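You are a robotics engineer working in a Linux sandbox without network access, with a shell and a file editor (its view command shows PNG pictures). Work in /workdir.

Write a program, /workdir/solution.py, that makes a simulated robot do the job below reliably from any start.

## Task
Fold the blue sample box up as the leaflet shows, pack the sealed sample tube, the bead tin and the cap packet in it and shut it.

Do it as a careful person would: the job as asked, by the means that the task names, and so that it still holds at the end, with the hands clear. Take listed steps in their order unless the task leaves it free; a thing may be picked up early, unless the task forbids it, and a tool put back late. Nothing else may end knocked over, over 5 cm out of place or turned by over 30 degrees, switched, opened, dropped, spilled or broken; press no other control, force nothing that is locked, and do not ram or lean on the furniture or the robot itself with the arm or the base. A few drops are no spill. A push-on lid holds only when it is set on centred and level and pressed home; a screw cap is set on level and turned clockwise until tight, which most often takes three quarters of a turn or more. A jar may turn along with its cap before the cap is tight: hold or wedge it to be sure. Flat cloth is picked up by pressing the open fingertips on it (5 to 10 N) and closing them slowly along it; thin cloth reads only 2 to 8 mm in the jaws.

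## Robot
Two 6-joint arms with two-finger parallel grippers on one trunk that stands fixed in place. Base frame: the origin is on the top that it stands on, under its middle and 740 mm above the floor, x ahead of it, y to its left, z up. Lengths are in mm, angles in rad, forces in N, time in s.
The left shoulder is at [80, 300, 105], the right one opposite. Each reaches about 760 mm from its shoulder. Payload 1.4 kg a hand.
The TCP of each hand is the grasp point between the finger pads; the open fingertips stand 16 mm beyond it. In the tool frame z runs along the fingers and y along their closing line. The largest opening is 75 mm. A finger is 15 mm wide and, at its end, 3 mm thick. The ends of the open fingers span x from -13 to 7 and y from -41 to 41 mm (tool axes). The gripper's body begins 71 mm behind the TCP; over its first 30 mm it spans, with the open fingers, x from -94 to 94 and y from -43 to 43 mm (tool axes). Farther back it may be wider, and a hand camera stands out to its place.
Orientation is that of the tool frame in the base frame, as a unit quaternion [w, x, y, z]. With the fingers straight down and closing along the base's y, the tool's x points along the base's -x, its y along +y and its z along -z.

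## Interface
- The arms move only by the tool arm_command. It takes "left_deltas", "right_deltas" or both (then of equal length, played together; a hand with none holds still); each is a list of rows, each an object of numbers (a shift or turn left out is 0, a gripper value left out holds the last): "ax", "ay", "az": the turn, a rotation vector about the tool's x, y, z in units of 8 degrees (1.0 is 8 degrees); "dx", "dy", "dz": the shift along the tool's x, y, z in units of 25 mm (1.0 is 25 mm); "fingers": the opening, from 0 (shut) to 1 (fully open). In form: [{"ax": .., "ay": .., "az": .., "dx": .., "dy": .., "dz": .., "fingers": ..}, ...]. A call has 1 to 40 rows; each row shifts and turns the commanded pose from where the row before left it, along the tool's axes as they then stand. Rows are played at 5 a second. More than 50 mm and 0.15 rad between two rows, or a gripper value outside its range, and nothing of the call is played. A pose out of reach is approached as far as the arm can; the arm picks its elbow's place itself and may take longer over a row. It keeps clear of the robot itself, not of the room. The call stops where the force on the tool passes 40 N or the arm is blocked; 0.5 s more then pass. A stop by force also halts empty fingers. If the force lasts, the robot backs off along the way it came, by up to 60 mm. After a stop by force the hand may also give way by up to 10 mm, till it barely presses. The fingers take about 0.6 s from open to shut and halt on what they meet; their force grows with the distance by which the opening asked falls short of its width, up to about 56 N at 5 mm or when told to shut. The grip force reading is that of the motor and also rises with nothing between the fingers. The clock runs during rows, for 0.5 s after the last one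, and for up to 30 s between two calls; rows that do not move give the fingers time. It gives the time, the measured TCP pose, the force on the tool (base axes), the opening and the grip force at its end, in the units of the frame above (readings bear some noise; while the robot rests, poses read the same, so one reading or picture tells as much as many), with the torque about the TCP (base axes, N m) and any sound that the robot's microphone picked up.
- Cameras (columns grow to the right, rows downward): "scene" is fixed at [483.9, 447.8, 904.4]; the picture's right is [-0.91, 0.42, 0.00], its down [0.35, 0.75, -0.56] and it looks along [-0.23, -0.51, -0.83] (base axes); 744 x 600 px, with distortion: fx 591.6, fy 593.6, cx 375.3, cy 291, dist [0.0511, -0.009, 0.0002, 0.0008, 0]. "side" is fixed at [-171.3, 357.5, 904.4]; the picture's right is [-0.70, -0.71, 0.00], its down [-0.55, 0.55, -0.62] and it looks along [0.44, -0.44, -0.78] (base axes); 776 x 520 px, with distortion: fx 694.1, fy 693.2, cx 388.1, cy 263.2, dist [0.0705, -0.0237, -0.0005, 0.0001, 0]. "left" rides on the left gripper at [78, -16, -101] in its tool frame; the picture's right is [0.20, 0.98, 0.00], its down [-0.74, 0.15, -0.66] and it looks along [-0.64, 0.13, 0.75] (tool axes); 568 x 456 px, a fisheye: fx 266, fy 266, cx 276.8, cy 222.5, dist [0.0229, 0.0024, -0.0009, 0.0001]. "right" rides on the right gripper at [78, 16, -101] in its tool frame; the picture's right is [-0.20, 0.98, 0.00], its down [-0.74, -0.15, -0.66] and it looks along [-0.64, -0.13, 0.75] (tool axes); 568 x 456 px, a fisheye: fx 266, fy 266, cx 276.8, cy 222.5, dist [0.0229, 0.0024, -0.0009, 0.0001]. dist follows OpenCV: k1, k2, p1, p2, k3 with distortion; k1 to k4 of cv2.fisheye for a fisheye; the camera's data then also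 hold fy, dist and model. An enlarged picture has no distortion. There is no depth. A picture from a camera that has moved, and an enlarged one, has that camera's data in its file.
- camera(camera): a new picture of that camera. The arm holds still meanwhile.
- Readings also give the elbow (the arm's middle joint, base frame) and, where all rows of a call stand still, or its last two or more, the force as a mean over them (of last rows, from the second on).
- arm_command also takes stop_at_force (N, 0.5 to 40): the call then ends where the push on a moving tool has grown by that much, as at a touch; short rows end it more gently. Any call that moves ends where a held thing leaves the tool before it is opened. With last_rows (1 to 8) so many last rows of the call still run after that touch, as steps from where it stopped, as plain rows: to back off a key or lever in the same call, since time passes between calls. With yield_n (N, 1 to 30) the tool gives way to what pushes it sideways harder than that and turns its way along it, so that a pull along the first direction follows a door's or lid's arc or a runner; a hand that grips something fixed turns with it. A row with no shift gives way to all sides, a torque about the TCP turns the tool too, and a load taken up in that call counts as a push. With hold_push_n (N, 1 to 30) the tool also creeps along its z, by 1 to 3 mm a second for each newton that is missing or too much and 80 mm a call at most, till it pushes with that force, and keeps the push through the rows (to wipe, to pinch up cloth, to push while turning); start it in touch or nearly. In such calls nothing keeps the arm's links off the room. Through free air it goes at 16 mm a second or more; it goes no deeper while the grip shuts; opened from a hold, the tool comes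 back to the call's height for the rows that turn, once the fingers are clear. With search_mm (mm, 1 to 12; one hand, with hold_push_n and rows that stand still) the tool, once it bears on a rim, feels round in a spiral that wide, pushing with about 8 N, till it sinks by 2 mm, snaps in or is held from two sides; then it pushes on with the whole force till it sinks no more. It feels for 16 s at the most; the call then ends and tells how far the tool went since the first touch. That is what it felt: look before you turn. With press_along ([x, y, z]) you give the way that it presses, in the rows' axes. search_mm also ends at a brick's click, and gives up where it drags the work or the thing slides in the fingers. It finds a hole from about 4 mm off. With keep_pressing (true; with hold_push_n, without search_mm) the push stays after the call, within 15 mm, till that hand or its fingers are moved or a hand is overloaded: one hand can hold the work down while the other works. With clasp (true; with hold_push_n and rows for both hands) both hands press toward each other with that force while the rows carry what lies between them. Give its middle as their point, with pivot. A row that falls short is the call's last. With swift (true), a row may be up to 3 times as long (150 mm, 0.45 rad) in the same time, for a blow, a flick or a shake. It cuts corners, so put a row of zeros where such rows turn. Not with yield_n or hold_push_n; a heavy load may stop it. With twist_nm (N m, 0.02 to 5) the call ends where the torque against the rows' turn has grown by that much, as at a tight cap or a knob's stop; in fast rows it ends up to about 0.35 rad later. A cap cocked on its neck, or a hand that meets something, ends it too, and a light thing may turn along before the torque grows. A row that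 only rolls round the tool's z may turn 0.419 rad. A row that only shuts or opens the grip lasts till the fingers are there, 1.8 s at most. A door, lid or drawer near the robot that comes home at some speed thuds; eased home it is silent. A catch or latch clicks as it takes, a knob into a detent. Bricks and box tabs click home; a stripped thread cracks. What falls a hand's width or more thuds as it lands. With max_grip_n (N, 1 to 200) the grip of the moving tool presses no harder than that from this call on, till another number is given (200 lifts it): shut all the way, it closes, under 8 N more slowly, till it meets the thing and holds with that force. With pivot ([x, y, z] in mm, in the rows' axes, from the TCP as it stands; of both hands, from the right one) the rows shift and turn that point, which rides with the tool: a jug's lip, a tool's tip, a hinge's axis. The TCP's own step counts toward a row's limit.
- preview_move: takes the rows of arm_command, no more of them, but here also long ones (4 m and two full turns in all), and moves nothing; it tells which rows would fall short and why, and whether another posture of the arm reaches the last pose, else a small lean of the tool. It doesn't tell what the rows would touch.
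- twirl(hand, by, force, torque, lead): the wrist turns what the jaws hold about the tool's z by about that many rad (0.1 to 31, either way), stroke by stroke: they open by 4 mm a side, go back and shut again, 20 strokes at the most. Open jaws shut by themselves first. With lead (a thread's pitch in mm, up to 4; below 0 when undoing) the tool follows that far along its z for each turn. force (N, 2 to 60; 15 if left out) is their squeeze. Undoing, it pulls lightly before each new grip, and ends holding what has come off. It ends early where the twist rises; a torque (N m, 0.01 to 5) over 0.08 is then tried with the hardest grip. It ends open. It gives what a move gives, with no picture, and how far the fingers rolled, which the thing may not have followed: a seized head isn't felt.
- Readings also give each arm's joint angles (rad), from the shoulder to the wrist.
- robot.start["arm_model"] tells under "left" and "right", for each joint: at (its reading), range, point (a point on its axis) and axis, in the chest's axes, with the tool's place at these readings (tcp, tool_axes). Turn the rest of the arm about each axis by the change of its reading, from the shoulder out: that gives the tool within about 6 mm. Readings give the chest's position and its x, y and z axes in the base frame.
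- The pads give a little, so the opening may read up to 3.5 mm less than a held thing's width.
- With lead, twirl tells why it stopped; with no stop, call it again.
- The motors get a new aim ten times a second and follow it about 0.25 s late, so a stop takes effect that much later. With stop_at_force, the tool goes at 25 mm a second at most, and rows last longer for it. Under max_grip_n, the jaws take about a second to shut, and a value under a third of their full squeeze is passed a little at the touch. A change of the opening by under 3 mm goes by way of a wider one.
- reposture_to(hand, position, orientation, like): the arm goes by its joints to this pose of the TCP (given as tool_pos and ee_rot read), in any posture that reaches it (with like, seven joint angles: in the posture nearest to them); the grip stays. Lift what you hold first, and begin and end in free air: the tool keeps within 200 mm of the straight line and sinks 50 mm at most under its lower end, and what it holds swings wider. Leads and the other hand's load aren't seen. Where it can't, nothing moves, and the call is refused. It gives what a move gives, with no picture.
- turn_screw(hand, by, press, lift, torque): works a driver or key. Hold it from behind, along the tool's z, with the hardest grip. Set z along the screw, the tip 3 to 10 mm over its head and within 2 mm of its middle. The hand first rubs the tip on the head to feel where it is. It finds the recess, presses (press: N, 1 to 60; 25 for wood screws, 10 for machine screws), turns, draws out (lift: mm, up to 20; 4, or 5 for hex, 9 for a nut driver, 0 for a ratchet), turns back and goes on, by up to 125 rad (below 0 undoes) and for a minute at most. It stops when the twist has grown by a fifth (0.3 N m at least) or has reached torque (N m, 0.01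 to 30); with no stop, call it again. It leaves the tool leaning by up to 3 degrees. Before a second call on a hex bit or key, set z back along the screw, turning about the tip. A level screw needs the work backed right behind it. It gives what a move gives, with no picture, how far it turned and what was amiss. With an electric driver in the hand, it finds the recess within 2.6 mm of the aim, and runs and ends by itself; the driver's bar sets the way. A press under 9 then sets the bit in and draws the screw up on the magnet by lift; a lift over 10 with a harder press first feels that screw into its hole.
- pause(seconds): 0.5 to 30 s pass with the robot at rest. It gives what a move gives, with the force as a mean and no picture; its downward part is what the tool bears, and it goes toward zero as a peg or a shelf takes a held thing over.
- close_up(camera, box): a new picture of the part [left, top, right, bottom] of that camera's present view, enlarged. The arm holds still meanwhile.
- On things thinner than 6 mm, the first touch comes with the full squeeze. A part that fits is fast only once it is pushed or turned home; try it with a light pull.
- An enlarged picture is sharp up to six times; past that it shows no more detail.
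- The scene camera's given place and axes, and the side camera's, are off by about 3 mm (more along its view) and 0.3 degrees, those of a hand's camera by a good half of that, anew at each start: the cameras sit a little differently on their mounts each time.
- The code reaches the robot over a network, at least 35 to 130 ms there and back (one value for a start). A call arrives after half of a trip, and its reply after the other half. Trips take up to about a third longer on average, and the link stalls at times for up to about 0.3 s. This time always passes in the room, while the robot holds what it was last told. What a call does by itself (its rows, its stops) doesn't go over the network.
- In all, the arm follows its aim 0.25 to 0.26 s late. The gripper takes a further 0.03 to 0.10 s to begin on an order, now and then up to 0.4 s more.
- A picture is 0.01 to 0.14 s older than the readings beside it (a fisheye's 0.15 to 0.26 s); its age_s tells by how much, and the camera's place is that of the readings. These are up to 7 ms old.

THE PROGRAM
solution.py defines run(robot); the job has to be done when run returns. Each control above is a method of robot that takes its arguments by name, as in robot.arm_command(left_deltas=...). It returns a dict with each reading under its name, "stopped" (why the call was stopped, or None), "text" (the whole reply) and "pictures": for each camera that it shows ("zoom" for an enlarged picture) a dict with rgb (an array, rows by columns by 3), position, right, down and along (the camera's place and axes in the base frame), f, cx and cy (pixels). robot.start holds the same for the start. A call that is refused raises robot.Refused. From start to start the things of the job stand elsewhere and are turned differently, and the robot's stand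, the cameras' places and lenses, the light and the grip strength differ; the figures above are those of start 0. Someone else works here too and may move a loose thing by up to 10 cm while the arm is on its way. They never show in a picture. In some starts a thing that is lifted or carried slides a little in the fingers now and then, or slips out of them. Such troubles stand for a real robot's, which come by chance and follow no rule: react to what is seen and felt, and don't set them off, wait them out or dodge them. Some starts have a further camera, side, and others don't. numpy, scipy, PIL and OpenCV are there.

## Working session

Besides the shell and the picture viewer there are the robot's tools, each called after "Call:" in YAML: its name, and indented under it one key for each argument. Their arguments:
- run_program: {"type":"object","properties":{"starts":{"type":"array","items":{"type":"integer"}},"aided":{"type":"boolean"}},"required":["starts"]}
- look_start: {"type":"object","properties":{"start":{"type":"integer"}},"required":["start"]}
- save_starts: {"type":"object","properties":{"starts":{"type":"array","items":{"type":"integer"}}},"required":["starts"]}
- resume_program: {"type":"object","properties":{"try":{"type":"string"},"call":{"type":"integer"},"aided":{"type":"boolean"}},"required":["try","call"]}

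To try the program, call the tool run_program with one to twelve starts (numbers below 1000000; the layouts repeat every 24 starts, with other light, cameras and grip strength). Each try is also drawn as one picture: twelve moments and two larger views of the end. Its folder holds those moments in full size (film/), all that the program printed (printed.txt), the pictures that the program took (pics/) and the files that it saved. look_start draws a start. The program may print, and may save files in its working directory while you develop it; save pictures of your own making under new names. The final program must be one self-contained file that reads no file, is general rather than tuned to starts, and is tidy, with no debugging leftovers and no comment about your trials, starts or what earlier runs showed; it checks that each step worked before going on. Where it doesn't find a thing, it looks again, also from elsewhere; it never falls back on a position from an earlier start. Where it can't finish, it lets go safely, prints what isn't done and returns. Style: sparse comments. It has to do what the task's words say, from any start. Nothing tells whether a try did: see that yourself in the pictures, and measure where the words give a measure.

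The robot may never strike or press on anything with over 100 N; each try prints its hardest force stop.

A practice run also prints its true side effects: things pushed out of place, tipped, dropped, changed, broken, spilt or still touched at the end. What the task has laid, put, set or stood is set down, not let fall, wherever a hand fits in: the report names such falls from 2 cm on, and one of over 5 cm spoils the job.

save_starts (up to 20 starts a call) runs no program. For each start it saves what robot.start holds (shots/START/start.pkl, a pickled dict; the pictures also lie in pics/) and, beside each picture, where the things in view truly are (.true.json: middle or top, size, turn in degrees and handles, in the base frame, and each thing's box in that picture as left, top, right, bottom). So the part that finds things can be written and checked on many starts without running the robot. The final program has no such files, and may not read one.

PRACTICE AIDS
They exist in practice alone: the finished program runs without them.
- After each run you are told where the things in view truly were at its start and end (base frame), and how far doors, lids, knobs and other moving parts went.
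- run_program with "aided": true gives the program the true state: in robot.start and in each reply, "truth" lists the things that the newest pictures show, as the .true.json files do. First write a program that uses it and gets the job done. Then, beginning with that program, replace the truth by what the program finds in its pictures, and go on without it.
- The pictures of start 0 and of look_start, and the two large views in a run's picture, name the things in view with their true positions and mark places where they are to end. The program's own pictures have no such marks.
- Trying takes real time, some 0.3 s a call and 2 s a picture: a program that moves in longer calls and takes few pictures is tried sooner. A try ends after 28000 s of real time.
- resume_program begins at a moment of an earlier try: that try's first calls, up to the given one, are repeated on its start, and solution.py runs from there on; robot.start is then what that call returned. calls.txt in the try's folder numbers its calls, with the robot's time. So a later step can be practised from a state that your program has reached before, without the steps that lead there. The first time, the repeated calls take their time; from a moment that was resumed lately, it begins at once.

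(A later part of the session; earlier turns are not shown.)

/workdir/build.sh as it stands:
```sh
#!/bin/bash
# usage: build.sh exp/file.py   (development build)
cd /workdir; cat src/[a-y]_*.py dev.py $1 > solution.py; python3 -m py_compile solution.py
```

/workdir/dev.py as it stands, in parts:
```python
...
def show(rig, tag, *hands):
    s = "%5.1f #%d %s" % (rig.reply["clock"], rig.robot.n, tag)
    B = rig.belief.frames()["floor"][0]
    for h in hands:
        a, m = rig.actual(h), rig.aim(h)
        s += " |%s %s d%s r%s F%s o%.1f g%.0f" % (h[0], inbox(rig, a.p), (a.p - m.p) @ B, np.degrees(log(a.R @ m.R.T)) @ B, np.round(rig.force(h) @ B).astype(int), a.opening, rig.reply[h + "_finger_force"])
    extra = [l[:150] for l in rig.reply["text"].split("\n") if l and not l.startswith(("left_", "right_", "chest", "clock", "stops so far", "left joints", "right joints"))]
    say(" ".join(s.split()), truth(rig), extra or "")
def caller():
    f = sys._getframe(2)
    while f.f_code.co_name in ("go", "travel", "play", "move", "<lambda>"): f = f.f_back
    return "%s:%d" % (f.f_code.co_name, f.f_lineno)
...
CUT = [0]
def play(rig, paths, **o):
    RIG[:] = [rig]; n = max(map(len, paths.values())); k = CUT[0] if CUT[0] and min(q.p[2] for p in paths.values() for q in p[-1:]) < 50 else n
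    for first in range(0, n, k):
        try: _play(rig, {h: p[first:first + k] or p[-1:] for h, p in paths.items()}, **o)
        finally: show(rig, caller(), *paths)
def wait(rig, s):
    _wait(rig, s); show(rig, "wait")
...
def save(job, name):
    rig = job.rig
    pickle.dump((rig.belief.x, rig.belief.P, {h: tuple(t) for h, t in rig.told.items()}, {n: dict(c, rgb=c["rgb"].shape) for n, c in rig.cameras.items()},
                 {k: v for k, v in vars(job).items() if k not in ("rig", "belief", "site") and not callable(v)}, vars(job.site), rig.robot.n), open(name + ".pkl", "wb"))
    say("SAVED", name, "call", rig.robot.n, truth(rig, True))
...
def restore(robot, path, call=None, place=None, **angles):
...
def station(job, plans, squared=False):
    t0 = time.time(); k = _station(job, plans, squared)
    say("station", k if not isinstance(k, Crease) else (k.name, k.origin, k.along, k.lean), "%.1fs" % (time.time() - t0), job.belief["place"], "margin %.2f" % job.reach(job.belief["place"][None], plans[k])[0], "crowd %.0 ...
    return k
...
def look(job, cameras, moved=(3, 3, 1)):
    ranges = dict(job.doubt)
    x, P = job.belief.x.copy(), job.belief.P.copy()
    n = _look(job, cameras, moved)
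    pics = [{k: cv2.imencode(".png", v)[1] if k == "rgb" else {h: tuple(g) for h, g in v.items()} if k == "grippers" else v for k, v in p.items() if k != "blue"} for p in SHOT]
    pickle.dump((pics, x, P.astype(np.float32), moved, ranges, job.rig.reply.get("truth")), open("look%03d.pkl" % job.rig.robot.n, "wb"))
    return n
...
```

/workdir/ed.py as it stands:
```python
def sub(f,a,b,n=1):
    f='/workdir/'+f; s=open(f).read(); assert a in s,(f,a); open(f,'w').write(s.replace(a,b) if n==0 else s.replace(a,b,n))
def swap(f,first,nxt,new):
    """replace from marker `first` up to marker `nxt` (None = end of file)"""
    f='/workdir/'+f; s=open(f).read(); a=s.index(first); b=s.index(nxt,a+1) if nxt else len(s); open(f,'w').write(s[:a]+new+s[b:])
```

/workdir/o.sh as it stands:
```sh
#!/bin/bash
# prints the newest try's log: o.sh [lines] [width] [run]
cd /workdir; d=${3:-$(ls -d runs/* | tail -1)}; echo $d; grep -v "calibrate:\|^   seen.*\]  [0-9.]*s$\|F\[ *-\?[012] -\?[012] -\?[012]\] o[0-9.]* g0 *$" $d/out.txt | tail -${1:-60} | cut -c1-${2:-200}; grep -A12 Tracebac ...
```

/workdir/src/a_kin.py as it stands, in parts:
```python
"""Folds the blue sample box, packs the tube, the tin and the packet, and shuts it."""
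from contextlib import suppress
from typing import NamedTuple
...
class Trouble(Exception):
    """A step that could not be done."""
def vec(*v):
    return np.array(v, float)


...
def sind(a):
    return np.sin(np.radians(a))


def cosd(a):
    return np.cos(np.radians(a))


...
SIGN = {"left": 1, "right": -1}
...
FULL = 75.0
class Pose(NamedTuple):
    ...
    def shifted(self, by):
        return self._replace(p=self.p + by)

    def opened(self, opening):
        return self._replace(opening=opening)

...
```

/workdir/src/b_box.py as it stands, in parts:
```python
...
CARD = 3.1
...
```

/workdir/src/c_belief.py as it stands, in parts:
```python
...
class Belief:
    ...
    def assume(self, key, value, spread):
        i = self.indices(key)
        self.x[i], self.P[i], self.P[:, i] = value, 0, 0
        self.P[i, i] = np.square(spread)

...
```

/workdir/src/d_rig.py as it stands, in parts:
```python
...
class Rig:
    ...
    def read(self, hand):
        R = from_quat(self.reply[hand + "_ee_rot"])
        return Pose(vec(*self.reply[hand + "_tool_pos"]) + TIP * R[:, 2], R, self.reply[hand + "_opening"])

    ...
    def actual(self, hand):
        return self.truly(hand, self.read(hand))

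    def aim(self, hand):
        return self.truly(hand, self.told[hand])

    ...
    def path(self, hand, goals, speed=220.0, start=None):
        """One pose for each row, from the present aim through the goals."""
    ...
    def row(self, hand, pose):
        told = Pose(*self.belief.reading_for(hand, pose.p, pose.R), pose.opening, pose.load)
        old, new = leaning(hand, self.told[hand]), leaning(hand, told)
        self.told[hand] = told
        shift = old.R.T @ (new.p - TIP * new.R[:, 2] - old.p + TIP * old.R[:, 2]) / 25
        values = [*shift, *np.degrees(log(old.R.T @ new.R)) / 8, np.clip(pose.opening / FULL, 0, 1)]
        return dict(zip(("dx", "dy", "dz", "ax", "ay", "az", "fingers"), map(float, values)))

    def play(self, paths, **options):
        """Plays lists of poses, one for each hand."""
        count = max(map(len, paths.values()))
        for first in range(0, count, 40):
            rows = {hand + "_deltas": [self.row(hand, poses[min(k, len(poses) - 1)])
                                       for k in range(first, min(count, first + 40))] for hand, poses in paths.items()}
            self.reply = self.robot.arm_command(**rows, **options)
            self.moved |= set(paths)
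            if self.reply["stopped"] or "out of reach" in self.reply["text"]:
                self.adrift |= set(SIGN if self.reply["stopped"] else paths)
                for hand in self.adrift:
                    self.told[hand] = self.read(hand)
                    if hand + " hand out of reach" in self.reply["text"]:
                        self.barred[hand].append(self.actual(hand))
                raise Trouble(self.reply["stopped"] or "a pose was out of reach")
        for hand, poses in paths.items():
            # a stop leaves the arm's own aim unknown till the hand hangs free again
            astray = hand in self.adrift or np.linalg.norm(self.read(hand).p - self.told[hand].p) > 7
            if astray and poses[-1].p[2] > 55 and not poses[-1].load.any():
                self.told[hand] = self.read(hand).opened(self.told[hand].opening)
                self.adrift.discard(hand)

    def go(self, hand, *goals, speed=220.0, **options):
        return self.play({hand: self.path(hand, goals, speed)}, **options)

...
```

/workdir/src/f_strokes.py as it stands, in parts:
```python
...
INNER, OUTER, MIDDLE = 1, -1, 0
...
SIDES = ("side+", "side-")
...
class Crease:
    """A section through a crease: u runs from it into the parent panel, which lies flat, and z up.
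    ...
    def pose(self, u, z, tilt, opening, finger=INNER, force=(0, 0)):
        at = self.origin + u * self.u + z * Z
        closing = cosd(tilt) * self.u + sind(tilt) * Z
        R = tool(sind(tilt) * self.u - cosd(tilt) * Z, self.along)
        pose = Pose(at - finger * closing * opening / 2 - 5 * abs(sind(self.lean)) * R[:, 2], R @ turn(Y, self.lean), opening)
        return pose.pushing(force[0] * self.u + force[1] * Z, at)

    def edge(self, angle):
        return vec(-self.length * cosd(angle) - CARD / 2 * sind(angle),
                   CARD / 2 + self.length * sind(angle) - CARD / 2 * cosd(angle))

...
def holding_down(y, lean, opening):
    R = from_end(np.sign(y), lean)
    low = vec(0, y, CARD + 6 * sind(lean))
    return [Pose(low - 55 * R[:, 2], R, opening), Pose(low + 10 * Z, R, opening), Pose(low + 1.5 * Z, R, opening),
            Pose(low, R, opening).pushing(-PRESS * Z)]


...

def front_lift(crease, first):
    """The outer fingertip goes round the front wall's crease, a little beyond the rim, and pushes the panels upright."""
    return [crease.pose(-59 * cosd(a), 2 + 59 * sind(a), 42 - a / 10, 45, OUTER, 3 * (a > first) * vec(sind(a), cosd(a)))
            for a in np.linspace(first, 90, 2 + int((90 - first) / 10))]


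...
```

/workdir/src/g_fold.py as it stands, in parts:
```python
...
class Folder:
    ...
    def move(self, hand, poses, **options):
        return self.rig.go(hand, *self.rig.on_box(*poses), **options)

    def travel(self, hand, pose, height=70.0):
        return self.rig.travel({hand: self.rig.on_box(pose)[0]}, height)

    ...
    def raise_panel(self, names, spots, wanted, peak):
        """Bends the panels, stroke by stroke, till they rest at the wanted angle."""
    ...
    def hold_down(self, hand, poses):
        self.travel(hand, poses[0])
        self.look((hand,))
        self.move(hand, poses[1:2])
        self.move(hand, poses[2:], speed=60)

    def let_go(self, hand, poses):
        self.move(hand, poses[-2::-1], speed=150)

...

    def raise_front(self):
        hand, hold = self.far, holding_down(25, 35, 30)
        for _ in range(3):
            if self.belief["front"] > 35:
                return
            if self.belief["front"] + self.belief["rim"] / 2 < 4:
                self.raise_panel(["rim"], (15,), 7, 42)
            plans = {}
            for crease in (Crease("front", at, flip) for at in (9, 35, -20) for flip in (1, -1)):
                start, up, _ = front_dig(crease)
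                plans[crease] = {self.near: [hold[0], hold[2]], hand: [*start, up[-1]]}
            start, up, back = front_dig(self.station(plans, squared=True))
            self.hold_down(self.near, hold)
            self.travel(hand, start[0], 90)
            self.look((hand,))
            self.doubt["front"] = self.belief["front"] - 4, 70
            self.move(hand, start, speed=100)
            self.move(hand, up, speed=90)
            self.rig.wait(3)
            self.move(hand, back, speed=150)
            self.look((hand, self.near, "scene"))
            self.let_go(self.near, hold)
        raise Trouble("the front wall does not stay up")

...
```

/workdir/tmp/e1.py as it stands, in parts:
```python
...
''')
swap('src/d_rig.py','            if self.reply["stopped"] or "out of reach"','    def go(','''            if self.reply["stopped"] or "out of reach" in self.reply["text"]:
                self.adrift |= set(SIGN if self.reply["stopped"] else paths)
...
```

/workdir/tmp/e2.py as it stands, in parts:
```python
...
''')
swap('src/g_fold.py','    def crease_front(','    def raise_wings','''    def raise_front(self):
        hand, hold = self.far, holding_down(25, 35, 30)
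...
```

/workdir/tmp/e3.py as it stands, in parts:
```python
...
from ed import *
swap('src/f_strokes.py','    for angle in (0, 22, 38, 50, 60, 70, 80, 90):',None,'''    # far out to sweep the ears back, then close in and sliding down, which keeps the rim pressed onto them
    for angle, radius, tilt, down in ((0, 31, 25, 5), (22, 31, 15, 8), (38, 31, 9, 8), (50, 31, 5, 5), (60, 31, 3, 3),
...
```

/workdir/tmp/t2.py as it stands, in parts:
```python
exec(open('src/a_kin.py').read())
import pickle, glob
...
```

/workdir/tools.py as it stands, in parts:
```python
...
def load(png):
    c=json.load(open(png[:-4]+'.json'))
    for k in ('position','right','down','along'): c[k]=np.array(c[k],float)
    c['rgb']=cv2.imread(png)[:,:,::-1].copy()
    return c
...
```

```bash
cd /workdir; ./o.sh 32 210
```

```text
runs/047_start13
station ('front', array([  9., -69.,   0.]), array([1., 0., 0.]), -15) 0.1s [ 298.4 -155.4  166.1] margin 0.33 crowd 0
337.4 #192 hold_down:1203 |r [ 6.9 30.8 -0. ] d[ 6.9 5.8 -7.1] r[ 1.3 -1.8 0.1] F[ 3 6 32] o30.2 g0 box 294 -153 166 z1 t0  
SAVED before_roll call 194 box 294 -153 166 z1 t0 inner=5 hind+=80 hind-=78 rim=93 front=16 fore+=83 side-=79 side+=80 fore-=81 
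346.7 #197 roll_front:1271 |l [ 10.5 -39.8 57.6] d[ 1.5 -0.3 2.8] r[ 0. 0.1 -0.3] F[ 0 -6 0] o74.9 g1 box 294 -152 166 z1 t0 rim=74 front=87 fore+=108 fore-=109  
347.9 #198 roll_front:1272 |l [ 10.3 -44.5 59.7] d[1.3 1.9 3. ] r[ 0.2 0.2 -0.4] F[-2 -3 -1] o74.9 g1 rim=72 front=89 fore-=108 side-=82 side+=82  
349.1 #199 roll_front:1272 |l [ 10.9 -47.6 50.4] d[1.9 3.2 5. ] r[ 1.2 0.2 -0.3] F[ 0 -5 1] o54.0 g1 front=92 fore-=109  
350.3 #200 roll_front:1272 |l [ 11.3 -50.6 36.1] d[ 2.3 0.7 -2.3] r[ 0.1 -0.2 -0.1] F[ 1 -4 3] o42.5 g0 box 295 -152 166 z1 t0 rim=87 inner=7 fore+=105 fore-=105 side-=90 side+=90  
352.0 #201 roll_front:1272 |l [ 12.3 -51.6 29.2] d[ 3.3 0.3 -1.5] r[ 0.3 -0.5 -0.2] F[ 0 -4 11] o38.5 g1 rim=94 inner=19 front=89 fore+=97 fore-=91 side+=92  
353.8 #202 roll_front:1272 |l [ 11.8 -53.8 19.6] d[ 2.8 -0. -5.9] r[-0.5 -0.4 -0.5] F[-3 -1 6] o31.7 g3 inner=40 rim=99 fore+=91  
355.1 #203 roll_front:1272 |l [ 11.4 -57.7 18.8] d[0. 0. 0.] r[0. 0. 0.] F[1 0 2] o28.1 g1 box 295 -152 166 z2 t0 inner=49  ['stopped in row 3 (left hand): the held thing left the tool; the commanded pose is no
  File "solution.py", line 1272, in roll_front
    self.move(hand, over + pinch, speed=60)
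    ~~~~~~~~~^^^^^^^^^^^^^^^^^^^^^^^^^^^^^^
  File "solution.py", line 953, in move
    return self.rig.go(hand, *self.rig.on_box(*poses), **options)
19:06:07
```

```bash
cd /workdir; cat > tmp/e4.py <<'EOF'
import sys; sys.path.insert(0,'/workdir')
from ed import *
swap('src/f_strokes.py','def front_lift(',None,'''def front_curl(crease, rest):
    """A fingertip gets under the front panels, stands them up, lays the inner wall on the ears and draws it back down.

    That creases the rim alone, and so deeply that it later lies flat on the ears.
    """
    first = max(0, rest - 16)
    up = [crease.pose(-59 * cosd(a), 2.5 + 59 * sind(a), 42 - a / 10, 45, OUTER, 3 * (a > first) * vec(sind(a), cosd(a)))
          for a in np.linspace(first, 90, 2 + int((90 - first) / 10))]
    start = [up[0].shifted(-44 * crease.u + lift * Z) for lift in (45, 0)]
    up += [crease.pose(u, z, 33, 45, OUTER, force)
           for u, z, force in ((8, 61, (7, -2)), (16, 59, (5, -5)), (20, 54, (3, -7)), (21, 48, (1, -8)), (21, 48, (1, -8)))]
    down = []
    for front, rim in ((80, 92), (70, 96), (60, 99), (50, 103), (40, 109), (30, 116), (20, 124), (12, 132)):
        slope = front + rim
        at = 43.2 * vec(-cosd(front), sind(front)) + 21 * vec(-cosd(slope), sind(slope)) + (-sind(slope), 1.5 - cosd(slope))
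        down.append(crease.pose(*at, 33, 45, OUTER, (np.interp(front, (12, 80), (3.5, 1)), -7)))
    away = [crease.pose(u, z, 33, 45, OUTER) for u, z in ((-38, 30), (-55, 36), (-70, 50), (-80, 90))]
    return start, up, down, away


def front_roll(crease, rest):
    """The outer finger gets under the front wall and raises it; the inner one rolls the rest over the ears and home."""
    up = []
    for angle in np.linspace(rest - 10, 92, 2 + int((102 - rest) / 6)):
        slope = max(angle, 55)
        u, z = crease.edge(angle) + 14 * vec(cosd(slope), -sind(slope))
        up.append(crease.pose(u, max(z, 3), 35, FULL, OUTER, 4.5 * (angle > rest) * vec(sind(slope), cosd(slope))))
    start = [up[0].shifted(-15 * crease.u + lift * Z) for lift in (50, 0)]
    over = [crease.pose(-CARD / 2, z, tilt, opening, OUTER, (5, 0))
            for z, tilt, opening in ((29, 42, FULL), (27, 50, FULL), (26, 50, 62), (26, 46, 54), (27, 36, 49))]
    for angle in (0, 22, 38, 50, 60, 70, 80, 90):
        u, z = vec(6.7, 44.7) + 30 * vec(cosd(angle), -sind(angle)) + CARD / 2 * vec(sind(angle), cosd(angle))
        tilt = np.interp(angle, (0, 30, 66, 90), (25, 11, 2, 0))
        over += [crease.pose(u, z, tilt, (u + CARD / 2) / cosd(tilt), INNER, (5 - 3 * sind(angle), -5 * cosd(angle)))] * 2
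    pinch = [crease.pose(3.35, z, 0, opening, MIDDLE) for z, opening in ((14, 6), (13, 6), (12, 0), (11, 0), (11, 0))]
    return start, up, over, pinch
''')
swap('src/g_fold.py','    def raise_front(','        self.hold_down(self.near, hold)\n        self.travel(hand, start[0], 110)','''    def curl_front(self):
        hand, hold = self.far, holding_down(25, 42, 30)
        for _ in range(3):
            if self.belief["rim"] + self.belief["inner"] > 64:
                return
            if self.belief["front"] + self.belief["rim"] / 2 < 4:
                self.raise_panel(["rim"], (15,), 7, 42)
            plans, rest = {}, self.belief["front"]
            for crease in (Crease("front", at, flip) for at in (9, 35, -20) for flip in (1, -1)):
                start, up, *_ = front_curl(crease, rest)
                plans[crease] = {self.near: [hold[0], hold[2]], hand: [*start, up[-1]]}
            start, up, down, away = front_curl(self.station(plans, squared=True), rest)
            self.hold_down(self.near, hold)
            self.travel(hand, start[0], 90)
            self.look((hand,))
            self.doubt = {"front": (0, 60), "rim": (0, 100)}
            self.move(hand, start, speed=100)
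            self.move(hand, up, speed=90)
            self.move(hand, down, speed=45)
            self.rig.wait(3)
            self.move(hand, away, speed=120)
            self.look((hand, self.near, "scene"))
            self.let_go(self.near, hold)
        raise Trouble("the rim does not stay bent")

    def roll_front(self):
        hand, hold, plans, rest = self.far, holding_down(25, 42, 30), {}, self.belief["front"]
        for crease in (Crease("front", 9, flip, lean) for lean in (0, 15, -15) for flip in (1, -1)):
            start, up, over, pinch = front_roll(crease, rest)
            plans[crease] = {self.near: [hold[0], hold[2]], hand: [*start, up[-1], over[2], pinch[0], pinch[0].shifted(45 * Z)]}
        start, up, over, pinch = front_roll(self.station(plans, squared=True), rest)
''')
swap('src/d_rig.py','    def play(self','        for hand, poses in paths.items():\n            # a stop','''    def play(self, paths, carrying=False, **options):
        """Plays lists of poses, one for each hand. Card that slips out of the fingers ends it only if it is carried."""
        first, count = 0, max(map(len, paths.values()))
        while first < count:
            rows = {hand + "_deltas": [self.row(hand, poses[min(k, len(poses) - 1)])
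                                       for k in range(first, min(count, first + 40))] for hand, poses in paths.items()}
            self.reply = self.robot.arm_command(**rows, **options)
            self.moved |= set(paths)
            stop, text = self.reply["stopped"], self.reply["text"]
            if not stop and "out of reach" not in text:
                first += 40
                continue
            aims = {hand: [self.aim(hand)] for hand in SIGN if self.told[hand].load.any()}
            self.adrift |= set(SIGN if stop else paths)
            for hand in self.adrift:
                self.told[hand] = self.read(hand).opened(self.told[hand].opening)
                if hand + " hand out of reach" in text:
                    self.barred[hand].append(self.actual(hand))
            slip = re.search(r"row (\\d+).*left the tool", stop or "")
            if carrying or not slip:
                raise Trouble(stop or "a pose was out of reach")
            paths, first = {**aims, **paths}, min(first + int(slip[1]), count - 1)
''')
sub('src/a_kin.py','from contextlib','import re\nfrom contextlib')
sub('dev.py','''        finally: show(rig, caller(), *paths)''','''        finally: show(rig, caller(), *paths)''')
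EOF
python3 tmp/e4.py; cat > exp/r3.py <<'EOF'
def run(robot):
    job = restore(robot, "047_start13/before_roll")
    hand, hold = "left", holding_down(25, 42, 30)
    start, up, over, pinch = front_roll(Crease("front", 9, 1, -15), 16)
    job.move(hand, start, speed=100)
    job.move(hand, up, speed=70)
    CUT[0] = 4
    job.move(hand, over + pinch, speed=60)
    job.move(hand, [pinch[-1].opened(30)] * 2 + [pinch[-1].opened(60)] * 2 + [pinch[-1].opened(60).shifted(50 * Z)], speed=90)
    job.let_go("right", hold)
    for name in ("front", "rim", "inner", "fore+", "fore-", *SIDES):
        job.belief.assume(name, 90, 0.7)
    job.look(("left", "right", "scene"))
    save(job, "roll_front")
EOF
./build.sh exp/r3.py
```

```text
(no output)
```

Call:
resume_program:
  try: "047_start13"
  call: 194
  aided: true

```text
start 13: the program crashed; ended at 347 s after 2 calls; force stops 0; side effects: sample box is still touched; picture: runs/048_start13/film.png
truly, at the start (base frame, mm): blue sample box middle [197.0, -170.0, 2.0], turned 104.0 degrees; sealed sample tube middle [194.0, 58.0, 21.0], turned -166.0 degrees; blue sample box inside top [195.0, -171.0, 3.0], turned 104.0 degrees; bead tin middle [213.0, 160.0, 18.0], turned -166.0 degrees; cap packet middle [131.0, 140.0, 18.0], turned -162.0 degrees; blue sample box left front ear middle [312.0, -248.0, 2.0], turned to -0.0 degrees (shut 90.0, open 0.0); blue sample box inner wall middle [333.0, -137.0, 2.0], turned to 0.0 degrees (shut 90.0, open 0.0); blue sample box left side middle [222.0, -270.0, 2.0], turned to 0.0 degrees (shut 90.0, open 0.0); blue sample box wall top middle [309.0, -142.0, 2.0], turned to -0.0 degrees (shut 90.0, open 0.0); blue sample box front wall middle [285.0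, -148.0, 2.0], turned to -0.0 degrees (shut 90.0, open 0.0); blue sample box left back ear middle [134.0, -292.0, 2.0], turned to 0.0 degrees (shut 90.0, open 0.0); blue sample box right front ear middle [262.0, -48.0, 2.0], turned to -0.0 degrees (shut 90.0, open 0.0); sample board middle [182.0, 106.0, 7.0], turned -166.0 degrees; blue sample box back wall middle [109.0, -192.0, 2.0], turned to -0.0 degrees (shut 90.0, open 0.0); blue sample box right side middle [172.0, -70.0, 2.0], turned to 0.0 degrees (shut 90.0, open 0.0); green wiping cloth middle [242.0, -618.0, 19.0], its own corners [[267.0, -687.0, 1.0], [330.0, -607.0, 19.0], [292.0, -580.0, 19.0], [179.0, -700.0, 1.0]], 28% lying open
truly, at the end (base frame, mm): blue sample box middle [294.0, -152.0, 1.0], turned 166.0 degrees; sealed sample tube middle [194.0, 58.0, 21.0], turned -166.0 degrees; blue sample box inside top [294.0, -154.0, 3.0], turned 166.0 degrees; bead tin middle [213.0, 160.0, 18.0], turned -166.0 degrees; cap packet middle [131.0, 140.0, 18.0], turned -162.0 degrees; blue sample box inner wall middle [319.0, -56.0, 39.0], turned to 5.1 degrees (shut 90.0, open 0.0); blue sample box back wall middle [272.0, -240.0, 1.0], turned to 0.2 degrees (shut 90.0, open 0.0); blue sample box right back ear middle [218.0, -205.0, 27.0], turned to 80.3 degrees (shut 90.0, open 0.0); blue sample box left back ear middle [338.0, -236.0, 27.0], turned to 78.2 degrees (shut 90.0, open 0.0); blue sample box wall top middle [321.0, -46.0, 17.0], turned to 93.3 degrees (shut 90.0, open 0.0); blue sample box front wall middle [316.0, -65.0, 8.0], turned to 16.1 degrees (shut 90.0, open 0.0); blue sample box left front ear middle [369.0, -99.0, 28.0], turned to 80.9 degrees (shut 90.0, open 0.0); blue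 sample box left side middle [378.0, -173.0, 23.0], turned to 78.8 degrees (shut 90.0, open 0.0); blue sample box right side middle [212.0, -132.0, 23.0], turned to 79.6 degrees (shut 90.0, open 0.0); blue sample box right front ear middle [254.0, -71.0, 28.0], turned to 82.7 degrees (shut 90.0, open 0.0); blue sample box lid middle [251.0, -323.0, 2.0], turned to -0.1 degrees (shut 90.0, open 0.0)
truly, parts that move: blue sample box left front ear turns from 90 (shut) to 0 (open) degrees: -0 at the start, -0 to 81 on the way, 80.9 at the end; blue sample box inner wall turns from 90 (shut) to 0 (open) degrees: 0 at the start, 0 to 5.1 on the way, 5.1 at the end; blue sample box left side turns from 90 (shut) to 0 (open) degrees: 0 at the start, 0 to 78.8 on the way, 78.8 at the end; blue sample box wall top turns from 90 (shut) to 0 (open) degrees: -0 at the start, -0 to 93.3 on the way, 93.3 at the end; blue sample box front wall turns from 90 (shut) to 0 (open) degrees: -0 at the start, -0 to 16.1 on the way, 16.1 at the end; blue sample box left back ear turns from 90 (shut) to 0 (open) degrees: 0 at the start, 0 to 78.3 on the way, 78.2 at the end; blue sample box right front ear turns from 90 (shut) to 0 (open) degrees: -0 at the start, -0 to 82.8 on the way, 82.7 at the end; blue sample box back wall turns from 90 (shut) to 0 (open) degrees: -0 at the start, -0 to 0.2 on the way, 0.2 at the end
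Traceback (most recent call last):
  File "solution.py", line 1400, in run
    job.move(hand, start, speed=100)
    ~~~~~~~~^^^^^^^^^^^^^^^^^^^^^^^^
  File "solution.py", line 957, in move
    return self.rig.go(hand, *self.rig.on_box(*poses), **options)
           ~~~~~~~~~~~^^^^^^^^^^^^^^^^^^^^^^^^^^^^^^^^^^^^^^^^^^^
  File "solution.py", line 691, in go
    return self.play({hand: self.path(hand, goals, speed)}, **options)
           ~~~~~~~~~^^^^^^^^^^^^^^^^^^^^^^^^^^^^^^^^^^^^^^^^^^^^^^^^^^
  File "solution.py", line 1325, in play
    try: _play(rig, {h: p[first:first + k] or p[-1:] for h, p in paths.items()}, **o)
         ~~~~~^^^^^^^^^^^^^^^^^^^^^^^^^^^^^^^^^^^^^^^^^^^^^^^^^^^^^^^^^^^^^^^^^^^^^^^
  File "solution.py", line 681, in play
    raise Trouble(stop or "a pose was out of reach")
<run_path>.Trouble: a pose was out of reach
```

```bash
cd /workdir; ./o.sh 32 250
```

```text
runs/048_start13
346.7 #196 run:1400 |l [ -4.5 -91.4 77.6] d[0. 0. 0.] r[0. 0. 0.] F[ 1 -1 0] o74.9 g0 box 294 -152 166 z1 t0  ['left hand out of reach, approached as far as the arm can: row 22 (row 22: joint 6 at its end (1 is at the shoulder); short by 2.0 mm and 0
  File "solution.py", line 957, in move
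    return self.rig.go(hand, *self.rig.on_box(*poses), **options)
           ~~~~~~~~~~~^^^^^^^^^^^^^^^^^^^^^^^^^^^^^^^^^^^^^^^^^^^
  File "solution.py", line 691, in go
    return self.play({hand: self.path(hand, goals, speed)}, **options)
19:08:59
```

```bash
cd /workdir; sed -i 's/Crease("front", 9, 1, -15)/Crease("front", 9, -1, -15)/' exp/r3.py; ./build.sh exp/r3.py
```

```text
(no output)
```

Call:
resume_program:
  try: "047_start13"
  call: 194
  aided: true

```text
start 13: the program crashed; ended at 356 s after 9 calls; force stops 0; side effects: sample box is still touched; sample box front is still touched; sample box inner is still touched; picture: runs/049_start13/film.png
truly, at the start (base frame, mm): blue sample box middle [197.0, -170.0, 2.0], turned 104.0 degrees; sealed sample tube middle [194.0, 58.0, 21.0], turned -166.0 degrees; blue sample box inside top [195.0, -171.0, 3.0], turned 104.0 degrees; bead tin middle [213.0, 160.0, 18.0], turned -166.0 degrees; cap packet middle [131.0, 140.0, 18.0], turned -162.0 degrees; blue sample box left front ear middle [312.0, -248.0, 2.0], turned to -0.0 degrees (shut 90.0, open 0.0); blue sample box inner wall middle [333.0, -137.0, 2.0], turned to 0.0 degrees (shut 90.0, open 0.0); blue sample box left side middle [222.0, -270.0, 2.0], turned to 0.0 degrees (shut 90.0, open 0.0); blue sample box wall top middle [309.0, -142.0, 2.0], turned to -0.0 degrees (shut 90.0, open 0.0); blue sample box front wall middle [285.0, -148.0, 2.0], turned to -0.0 degrees (shut 90.0, open 0.0); blue sample box left back ear middle [134.0, -292.0, 2.0], turned to 0.0 degrees (shut 90.0, open 0.0); blue sample box right front ear middle [262.0, -48.0, 2.0], turned to -0.0 degrees (shut 90.0, open 0.0); sample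 board middle [182.0, 106.0, 7.0], turned -166.0 degrees; blue sample box back wall middle [109.0, -192.0, 2.0], turned to -0.0 degrees (shut 90.0, open 0.0); blue sample box right side middle [172.0, -70.0, 2.0], turned to 0.0 degrees (shut 90.0, open 0.0); green wiping cloth middle [242.0, -618.0, 19.0], its own corners [[267.0, -687.0, 1.0], [330.0, -607.0, 19.0], [292.0, -580.0, 19.0], [179.0, -700.0, 1.0]], 28% lying open
truly, at the end (base frame, mm): blue sample box middle [295.0, -150.0, 2.0], turned 166.0 degrees; sealed sample tube middle [194.0, 58.0, 21.0], turned -166.0 degrees; blue sample box inside top [294.0, -152.0, 3.0], turned 166.0 degrees; bead tin middle [213.0, 160.0, 18.0], turned -166.0 degrees; cap packet middle [131.0, 140.0, 18.0], turned -162.0 degrees; blue sample box wall top middle [311.0, -87.0, 44.0], turned to 97.9 degrees (shut 90.0, open 0.0); blue sample box inner wall middle [307.0, -101.0, 26.0], turned to 50.1 degrees (shut 90.0, open 0.0); blue sample box front wall middle [312.0, -83.0, 23.0], turned to 89.6 degrees (shut 90.0, open 0.0); blue sample box right front ear middle [258.0, -74.0, 23.0], turned to 89.7 degrees (shut 90.0, open 0.0); blue sample box back wall middle [273.0, -239.0, 2.0], turned to 0.1 degrees (shut 90.0, open 0.0); blue sample box right back ear middle [222.0, -204.0, 23.0], turned to 80.2 degrees (shut 90.0, open 0.0); blue sample box left back ear middle [334.0, -233.0, 23.0], turned to 78.2 degrees (shut 90.0, open 0.0); blue sample box left front ear middle [363.0, -100.0, 23.0], turned to 89.6 degrees (shut 90.0, open 0.0); blue sample box left side middle [374.0, -170.0, 23.0], turned to 90.3 degrees (shut 90.0, open 0.0); blue sample box right side middle [216.0, -131.0, 23.0], turned to 90.1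 degrees (shut 90.0, open 0.0); blue sample box lid middle [253.0, -322.0, 2.0], turned to 0.0 degrees (shut 90.0, open 0.0)
truly, parts that move: blue sample box left front ear turns from 90 (shut) to 0 (open) degrees: -0 at the start, -0 to 114.4 on the way, 89.6 at the end; blue sample box inner wall turns from 90 (shut) to 0 (open) degrees: 0 at the start, 0 to 50.1 on the way, 50.1 at the end; blue sample box left side turns from 90 (shut) to 0 (open) degrees: 0 at the start, 0 to 91.9 on the way, 90.3 at the end; blue sample box wall top turns from 90 (shut) to 0 (open) degrees: -0 at the start, -0 to 98 on the way, 97.9 at the end; blue sample box front wall turns from 90 (shut) to 0 (open) degrees: -0 at the start, -0 to 92.4 on the way, 89.6 at the end; blue sample box left back ear turns from 90 (shut) to 0 (open) degrees: 0 at the start, 0 to 78.3 on the way, 78.2 at the end; blue sample box right front ear turns from 90 (shut) to 0 (open) degrees: -0 at the start, -0 to 112.8 on the way, 89.7 at the end; blue sample box back wall turns from 90 (shut) to 0 (open) degrees: -0 at the start, -0 to 0.3 on the way, 0.1 at the end
Traceback (most recent call last):
  File "solution.py", line 1403, in run
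    job.move(hand, over + pinch, speed=60)
    ~~~~~~~~^^^^^^^^^^^^^^^^^^^^^^^^^^^^^^
  File "solution.py", line 957, in move
    return self.rig.go(hand, *self.rig.on_box(*poses), **options)
           ~~~~~~~~~~~^^^^^^^^^^^^^^^^^^^^^^^^^^^^^^^^^^^^^^^^^^^
  File "solution.py", line 691, in go
    return self.play({hand: self.path(hand, goals, speed)}, **options)
           ~~~~~~~~~^^^^^^^^^^^^^^^^^^^^^^^^^^^^^^^^^^^^^^^^^^^^^^^^^^
  File "solution.py", line 1325, in play
    try: _play(rig, {h: p[first:first + k] or p[-1:] for h, p in paths.items()}, **o)
         ~~~~~^^^^^^^^^^^^^^^^^^^^^^^^^^^^^^^^^^^^^^^^^^^^^^^^^^^^^^^^^^^^^^^^^^^^^^^
  File "solution.py", line 667, in play
    self.reply = self.robot.arm_command(**rows, **options)
                 ~~~~~~~~~~~~~~~~~~~~~~^^^^^^^^^^^^^^^^^^^
  File "solution.py", line 1351, in g
    return f(**a)
Refused: row 1 steps farther than a row can; nothing moved
```

```bash
cd /workdir; ./o.sh 32 250
```

```text
runs/049_start13
343.1 #196 run:1400 |l [ 9.8 -90.8 27. ] d[ 0.8 -0.1 1.5] r[-0. 0.3 0. ] F[-1 0 1] o74.9 g0 box 294 -152 166 z1 t0  
347.1 #197 run:1401 |l [ 10.6 -39.4 57. ] d[1.6 0.1 2.2] r[ 0.3 0.4 -0. ] F[-1 -6 2] o74.9 g1 rim=74 front=88 fore+=109 fore-=110 side-=80  
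348.6 #198 run:1403 |l [ 10.5 -44.2 60.1] d[1.5 3.3 3.5] r[ 0.7 0.5 -0.3] F[-3 -5 2] o74.9 g1 rim=72 front=92 fore+=113 fore-=114 side+=82  
350.0 #199 run:1403 |l [ 10.9 -48.2 47.6] d[1.9 3.3 5.2] r[ 1.3 0.3 -0.1] F[ 2 -5 0] o49.0 g2 box 295 -152 166 z1 t0 fore-=113 side-=82  
352.0 #200 run:1403 |l [ 11.5 -50.2 37.2] d[2.5 2.1 2.2] r[ 0.7 -0.2 -0.4] F[ 1 -7 10] o40.0 g1 rim=85 inner=9 side-=90 side+=90  
353.9 #201 run:1403 |l [ 11.5 -50.6 35.2] d[2.5 3.8 9. ] r[ 1.6 0. -0.5] F[ 1 -8 20] o36.0 g16 rim=82 inner=22 fore+=110 fore-=110 side-=92 side+=92  
355.5 #203 run:1403 |l [ 11. -58.9 21.8] d[ 2. -0.6 1.8] r[-0.2 0.3 -0.3] F[ 1 -2 0] o24.8 g4 box 295 -150 166 z2 t0 rim=98 inner=50 front=90 fore+=90 fore-=90 side-=90 side+=90  ['stopped in row 4 (left hand): the held thing left the tool; the comma
  File "solution.py", line 957, in move
    return self.rig.go(hand, *self.rig.on_box(*poses), **options)
           ~~~~~~~~~~~^^^^^^^^^^^^^^^^^^^^^^^^^^^^^^^^^^^^^^^^^^^
  File "solution.py", line 691, in go
    return self.play({hand: self.path(hand, goals, speed)}, **options)
19:11:16
```

```bash
cd /workdir; tail -3 runs/049_start13/calls.txt | cut -c1-600; ls runs/049_start13; sed -n 660,690p solution.py; tail -12 runs/049_start13/out.txt | grep "#203" | cut -c200-900
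```

```text
200 352.0 s arm_command
201 353.9 s arm_command
202 355.5 s arm_command
calls.txt
film
film.png
out.txt
pics
printed.txt
solution.py

    def play(self, paths, carrying=False, **options):
        """Plays lists of poses, one for each hand. Card that slips out of the fingers ends it only if it is carried."""
        first, count = 0, max(map(len, paths.values()))
        while first < count:
            rows = {hand + "_deltas": [self.row(hand, poses[min(k, len(poses) - 1)])
                                       for k in range(first, min(count, first + 40))] for hand, poses in paths.items()}
            self.reply = self.robot.arm_command(**rows, **options)
            self.moved |= set(paths)
            stop, text = self.reply["stopped"], self.reply["text"]
            if not stop and "out of reach" not in text:
                first += 40
                continue
            aims = {hand: [self.aim(hand)] for hand in SIGN if self.told[hand].load.any()}
            self.adrift |= set(SIGN if stop else paths)
            for hand in self.adrift:
                self.told[hand] = self.read(hand).opened(self.told[hand].opening)
                if hand + " hand out of reach" in text:
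                    self.barred[hand].append(self.actual(hand))
            slip = re.search(r"row (\d+).*left the tool", stop or "")
            if carrying or not slip:
                raise Trouble(stop or "a pose was out of reach")
            paths, first = {**aims, **paths}, min(first + int(slip[1]), count - 1)
        for hand, poses in paths.items():
            # a stop leaves the arm's own aim unknown till the hand hangs free again
            astray = hand in self.adrift or np.linalg.norm(self.read(hand).p - self.told[hand].p) > 7
            if astray and poses[-1].p[2] > 55 and not poses[-1].load.any():
                self.told[hand] = self.read(hand).opened(self.told[hand].opening)
                self.adrift.discard(hand)

    def go(self, hand, *goals, speed=220.0, **options):
left hand): the held thing left the tool; the commanded pose is now the measured one']
```

```bash
cd /workdir; cat > tmp/e5.py <<'EOF'
import sys; sys.path.insert(0,'/workdir')
from ed import *
swap('src/d_rig.py','    def play(self','        for hand, poses in paths.items():\n            # a stop','''    def play(self, paths, carrying=False, **options):
        """Plays lists of poses, one for each hand. Card that slips out of the fingers ends it only if it is carried."""
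        count = max(map(len, paths.values()))
        for first in range(0, count, 40):
            rows = {hand + "_deltas": [self.row(hand, poses[min(k, len(poses) - 1)])
                                       for k in range(first, min(count, first + 40))] for hand, poses in paths.items()}
            self.reply = self.robot.arm_command(**rows, **options)
            self.moved |= set(paths)
            stop, text = self.reply["stopped"], self.reply["text"]
            if stop or "out of reach" in text:
                holding = {hand: self.aim(hand) for hand in SIGN if hand not in paths and self.told[hand].load.any()}
                self.adrift |= set(SIGN if stop else paths)
                for hand in self.adrift:
                    self.told[hand] = self.read(hand).opened(self.told[hand].opening)
                    if hand + " hand out of reach" in text:
                        self.barred[hand].append(self.actual(hand))
                slip = re.search(r"row (\\d+).*left the tool", stop or "")
                if carrying or not slip:
                    raise Trouble(stop or "a pose was out of reach")
                for hand, pose in holding.items():
                    self.go(hand, pose)
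                done = first + int(slip[1])
                return self.play({hand: self.path(hand, poses[done:] or poses[-1:]) for hand, poses in paths.items()}, **options)
''')
EOF
python3 tmp/e5.py; ./build.sh exp/r3.py
```

```text
(no output)
```

Call:
resume_program:
  try: "047_start13"
  call: 194
  aided: true

```text
start 13: the program ran to its end; ended at 365 s after 17 calls; force stops 0; side effects: none; picture: runs/050_start13/film.png
truly, at the start (base frame, mm): blue sample box middle [197.0, -170.0, 2.0], turned 104.0 degrees; sealed sample tube middle [194.0, 58.0, 21.0], turned -166.0 degrees; blue sample box inside top [195.0, -171.0, 3.0], turned 104.0 degrees; bead tin middle [213.0, 160.0, 18.0], turned -166.0 degrees; cap packet middle [131.0, 140.0, 18.0], turned -162.0 degrees; blue sample box left front ear middle [312.0, -248.0, 2.0], turned to -0.0 degrees (shut 90.0, open 0.0); blue sample box inner wall middle [333.0, -137.0, 2.0], turned to 0.0 degrees (shut 90.0, open 0.0); blue sample box left side middle [222.0, -270.0, 2.0], turned to 0.0 degrees (shut 90.0, open 0.0); blue sample box wall top middle [309.0, -142.0, 2.0], turned to -0.0 degrees (shut 90.0, open 0.0); blue sample box front wall middle [285.0, -148.0, 2.0], turned to -0.0 degrees (shut 90.0, open 0.0); blue sample box left back ear middle [134.0, -292.0, 2.0], turned to 0.0 degrees (shut 90.0, open 0.0); blue sample box right front ear middle [262.0, -48.0, 2.0], turned to -0.0 degrees (shut 90.0, open 0.0); sample board middle [182.0, 106.0, 7.0], turned -166.0 degrees; blue sample box back wall middle [109.0, -192.0, 2.0], turned to -0.0 degrees (shut 90.0, open 0.0); blue sample box right side middle [172.0, -70.0, 2.0], turned to 0.0 degrees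 (shut 90.0, open 0.0); green wiping cloth middle [242.0, -618.0, 19.0], its own corners [[267.0, -687.0, 1.0], [330.0, -607.0, 19.0], [292.0, -580.0, 19.0], [179.0, -700.0, 1.0]], 28% lying open
truly, at the end (base frame, mm): blue sample box middle [295.0, -152.0, 2.0], turned 166.0 degrees; sealed sample tube middle [194.0, 58.0, 21.0], turned -166.0 degrees; blue sample box inside top [294.0, -154.0, 3.0], turned 166.0 degrees; bead tin middle [213.0, 160.0, 18.0], turned -166.0 degrees; cap packet middle [131.0, 140.0, 18.0], turned -162.0 degrees; blue sample box inner wall middle [312.0, -84.0, 46.0], turned to 30.1 degrees (shut 90.0, open 0.0); blue sample box wall top middle [318.0, -62.0, 38.0], turned to 82.7 degrees (shut 90.0, open 0.0); blue sample box back wall middle [273.0, -240.0, 2.0], turned to 0.1 degrees (shut 90.0, open 0.0); blue sample box front wall middle [315.0, -72.0, 19.0], turned to 51.8 degrees (shut 90.0, open 0.0); blue sample box right front ear middle [257.0, -73.0, 24.0], turned to 84.9 degrees (shut 90.0, open 0.0); blue sample box left back ear middle [335.0, -235.0, 24.0], turned to 78.2 degrees (shut 90.0, open 0.0); blue sample box right back ear middle [221.0, -206.0, 24.0], turned to 80.3 degrees (shut 90.0, open 0.0); blue sample box left front ear middle [365.0, -100.0, 24.0], turned to 84.9 degrees (shut 90.0, open 0.0); blue sample box right side middle [215.0, -132.0, 23.0], turned to 87.1 degrees (shut 90.0, open 0.0); blue sample box left side middle [375.0, -172.0, 23.0], turned to 87.1 degrees (shut 90.0, open 0.0); blue sample box lid middle [252.0, -323.0, 2.0], turned to -0.1 degrees (shut 90.0, open 0.0)
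truly, parts that move: blue sample box left front ear turns from 90 (shut) to 0 (open) degrees: -0 at the start, -0 to 114.1 on the way, 84.9 at the end; blue sample box inner wall turns from 90 (shut) to 0 (open) degrees: 0 at the start, 0 to 62.2 on the way, 30.1 at the end; blue sample box left side turns from 90 (shut) to 0 (open) degrees: 0 at the start, 0 to 91 on the way, 87.1 at the end; blue sample box wall top turns from 90 (shut) to 0 (open) degrees: -0 at the start, -0 to 98.6 on the way, 82.7 at the end; blue sample box front wall turns from 90 (shut) to 0 (open) degrees: -0 at the start, -0 to 92.3 on the way, 51.8 at the end; blue sample box left back ear turns from 90 (shut) to 0 (open) degrees: 0 at the start, 0 to 78.3 on the way, 78.2 at the end; blue sample box right front ear turns from 90 (shut) to 0 (open) degrees: -0 at the start, -0 to 112.6 on the way, 84.9 at the end; blue sample box back wall turns from 90 (shut) to 0 (open) degrees: -0 at the start, -0 to 0.3 on the way, 0.1 at the end
```

```bash
cd /workdir; ./o.sh 22 250
```

```text
runs/050_start13
343.1 #196 run:1401 |l [ 9.8 -90.8 27. ] d[ 0.8 -0.1 1.5] r[-0. 0.3 0. ] F[-1 0 1] o74.9 g0 box 294 -152 166 z1 t0  
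347.1 #197 run:1402 |l [ 10.6 -39.4 57. ] d[1.6 0.1 2.2] r[ 0.3 0.4 -0. ] F[-1 -6 2] o74.9 g1 rim=74 front=88 fore+=109 fore-=110 side-=80  
348.5 #198 run:1404 |l [ 10.7 -44.2 59.5] d[1.7 3.3 2.9] r[ 0.4 0.3 -0.2] F[-2 -5 2] o74.9 g1 rim=72 front=91 fore+=113 fore-=114 side+=82  
349.9 #199 run:1404 |l [ 10.9 -48.2 47.3] d[1.9 3.3 4.9] r[ 1.3 0.4 -0.2] F[ 2 -5 0] o49.0 g2 box 295 -152 166 z1 t0 side-=82  
352.0 #200 run:1404 |l [ 11.5 -50.3 37. ] d[2.5 1.9 2.1] r[ 0.3 -0.1 -0.1] F[ 0 -6 8] o39.6 g0 rim=85 inner=10 fore+=110 fore-=110 side-=90 side+=90  
353.4 #201 run:1404 |l [ 11.7 -51.3 32.5] d[2.7 3. 6.4] r[ 1.2 0.2 -0.3] F[ 1 -6 14] o34.6 g10 rim=75 inner=39 fore+=106 fore-=103 side+=92  
355.4 #202 run:1404 |l [ 10.7 -56.9 21.6] d[1.7 1.4 1.6] r[ 0.2 0.1 -0.1] F[ 2 -3 4] o23.0 g3 rim=99 inner=51 fore+=91 fore-=90  
357.3 #203 run:1404 |l [ 10.7 -59.6 21.5] d[1.7 3.4 4.9] r[ 1.4 -0.1 -0.2] F[ 1 -4 7] o18.7 g35 inner=59 front=89  
358.7 #204 run:1404 |l [ 10.4 -60.9 20.9] d[1.4 4.8 6.6] r[ 1.7 -0.2 -0.1] F[ 1 -6 7] o18.0 g59 rim=97 inner=61 side+=90  
359.9 #205 run:1404 |l [ 10.4 -61.3 20.6] d[1.4 4.4 8.3] r[ 1.7 -0.2 -0. ] F[-1 -4 13] o18.0 g59  
362.1 #206 run:1405 |l [ 10.3 -64. 63.9] d[1.3 1.7 1.6] r[ 0.5 0.1 -0.1] F[ 1 -1 0] o60.1 g0 inner=30 rim=83 front=52 fore+=85 fore-=85 side-=87 side+=87  
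363.5 #207 let_go:1211 |r [ 0.1 25.2 17.6] d[0.1 0.2 0.5] r[-0.1 0. 0.1] F[-1 1 0] o30.2 g0 box 295 -152 166 z2 t0  
   seen ['left', 'right', 'scene'] [483 283] [ 298.5 -153.4  165.8]  !front 90(52) !rim 90(83) !inner 90(30) !fore+ 90(85) !fore- 90(85) 0.5s
SAVED roll_front call 211 box 295 -152 166 z2 t0 inner=30 rim=83 front=52 fore+=85 hind-=78 hind+=80 fore-=85 side+=87 side-=87 
19:13:57
```

```bash
cd /workdir; cat > tmp/e6.py <<'EOF'
import sys; sys.path.insert(0,'/workdir')
from ed import *
swap('src/f_strokes.py','    for angle in (0, 22, 38, 50, 60, 70, 80, 90):',None,'''    # the tabs drag on the floor at the last, and jam unless the finger's face pushes the wall's very end
    for u, z, tilt, down in ((37, 46, 25, 5), (37, 40, 20, 6), (36, 34, 14, 7), (35, 28, 9, 6), (33, 22, 5, 4), (31, 16, 2, 2),
                             (30, 10, 0, 0), (29, 6, 0, 0), (25, 5.5, 0, 0), (21, 5.5, 0, 0), (17, 5.5, 0, 0), (12, 5.5, 0, 0)):
        over += [crease.pose(u, z, tilt, (u + CARD / 2) / cosd(tilt), INNER, (3, -down))] * (1 + (z > 20))
    pinch = [crease.pose(3.35, z, 0, opening, MIDDLE) for z, opening in ((6, 6), (6, 6), (6, 0), (6, 0), (6, 0))]
    return start, up, over, pinch
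''')
EOF
python3 tmp/e6.py; ./build.sh exp/r3.py
```

```text
(no output)
```

Call:
resume_program:
  try: "047_start13"
  call: 194
  aided: true

```text
start 13: the program ran to its end; ended at 365 s after 17 calls; force stops 0; side effects: none; picture: runs/051_start13/film.png
truly, at the start (base frame, mm): blue sample box middle [197.0, -170.0, 2.0], turned 104.0 degrees; sealed sample tube middle [194.0, 58.0, 21.0], turned -166.0 degrees; blue sample box inside top [195.0, -171.0, 3.0], turned 104.0 degrees; bead tin middle [213.0, 160.0, 18.0], turned -166.0 degrees; cap packet middle [131.0, 140.0, 18.0], turned -162.0 degrees; blue sample box left front ear middle [312.0, -248.0, 2.0], turned to -0.0 degrees (shut 90.0, open 0.0); blue sample box inner wall middle [333.0, -137.0, 2.0], turned to 0.0 degrees (shut 90.0, open 0.0); blue sample box left side middle [222.0, -270.0, 2.0], turned to 0.0 degrees (shut 90.0, open 0.0); blue sample box wall top middle [309.0, -142.0, 2.0], turned to -0.0 degrees (shut 90.0, open 0.0); blue sample box front wall middle [285.0, -148.0, 2.0], turned to -0.0 degrees (shut 90.0, open 0.0); blue sample box left back ear middle [134.0, -292.0, 2.0], turned to 0.0 degrees (shut 90.0, open 0.0); blue sample box right front ear middle [262.0, -48.0, 2.0], turned to -0.0 degrees (shut 90.0, open 0.0); sample board middle [182.0, 106.0, 7.0], turned -166.0 degrees; blue sample box back wall middle [109.0, -192.0, 2.0], turned to -0.0 degrees (shut 90.0, open 0.0); blue sample box right side middle [172.0, -70.0, 2.0], turned to 0.0 degrees (shut 90.0, open 0.0); green wiping cloth middle [242.0, -618.0, 19.0], its own corners [[267.0, -687.0, 1.0], [330.0, -607.0, 19.0], [292.0, -580.0, 19.0], [179.0, -700.0, 1.0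]], 28% lying open
truly, at the end (base frame, mm): blue sample box middle [295.0, -152.0, 2.0], turned 166.0 degrees; sealed sample tube middle [194.0, 58.0, 21.0], turned -166.0 degrees; blue sample box inside top [295.0, -154.0, 3.0], turned 166.0 degrees; bead tin middle [213.0, 160.0, 18.0], turned -166.0 degrees; cap packet middle [131.0, 140.0, 18.0], turned -162.0 degrees; blue sample box wall top middle [311.0, -88.0, 46.0], turned to 70.1 degrees (shut 90.0, open 0.0); blue sample box inner wall middle [310.0, -92.0, 26.0], turned to 108.1 degrees (shut 90.0, open 0.0); blue sample box front wall middle [312.0, -85.0, 23.0], turned to 89.7 degrees (shut 90.0, open 0.0); blue sample box back wall middle [273.0, -240.0, 2.0], turned to 0.1 degrees (shut 90.0, open 0.0); blue sample box right front ear middle [258.0, -75.0, 24.0], turned to 89.6 degrees (shut 90.0, open 0.0); blue sample box left back ear middle [334.0, -235.0, 24.0], turned to 78.2 degrees (shut 90.0, open 0.0); blue sample box right back ear middle [222.0, -206.0, 24.0], turned to 80.3 degrees (shut 90.0, open 0.0); blue sample box left front ear middle [364.0, -102.0, 24.0], turned to 89.6 degrees (shut 90.0, open 0.0); blue sample box right side middle [215.0, -132.0, 23.0], turned to 88.1 degrees (shut 90.0, open 0.0); blue sample box left side middle [375.0, -172.0, 23.0], turned to 88.1 degrees (shut 90.0, open 0.0); blue sample box lid middle [252.0, -323.0, 2.0], turned to -0.2 degrees (shut 90.0, open 0.0)
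truly, parts that move: blue sample box left front ear turns from 90 (shut) to 0 (open) degrees: -0 at the start, -0 to 113.9 on the way, 89.6 at the end; blue sample box inner wall turns from 90 (shut) to 0 (open) degrees: 0 at the start, 0 to 110 on the way, 108.1 at the end; blue sample box left side turns from 90 (shut) to 0 (open) degrees: 0 at the start, 0 to 91.9 on the way, 88.1 at the end; blue sample box wall top turns from 90 (shut) to 0 (open) degrees: -0 at the start, -0 to 97.9 on the way, 70.1 at the end; blue sample box front wall turns from 90 (shut) to 0 (open) degrees: -0 at the start, -0 to 92.4 on the way, 89.7 at the end; blue sample box left back ear turns from 90 (shut) to 0 (open) degrees: 0 at the start, 0 to 78.3 on the way, 78.2 at the end; blue sample box right front ear turns from 90 (shut) to 0 (open) degrees: -0 at the start, -0 to 112.5 on the way, 89.6 at the end; blue sample box back wall turns from 90 (shut) to 0 (open) degrees: -0 at the start, -0 to 0.3 on the way, 0.1 at the end
```

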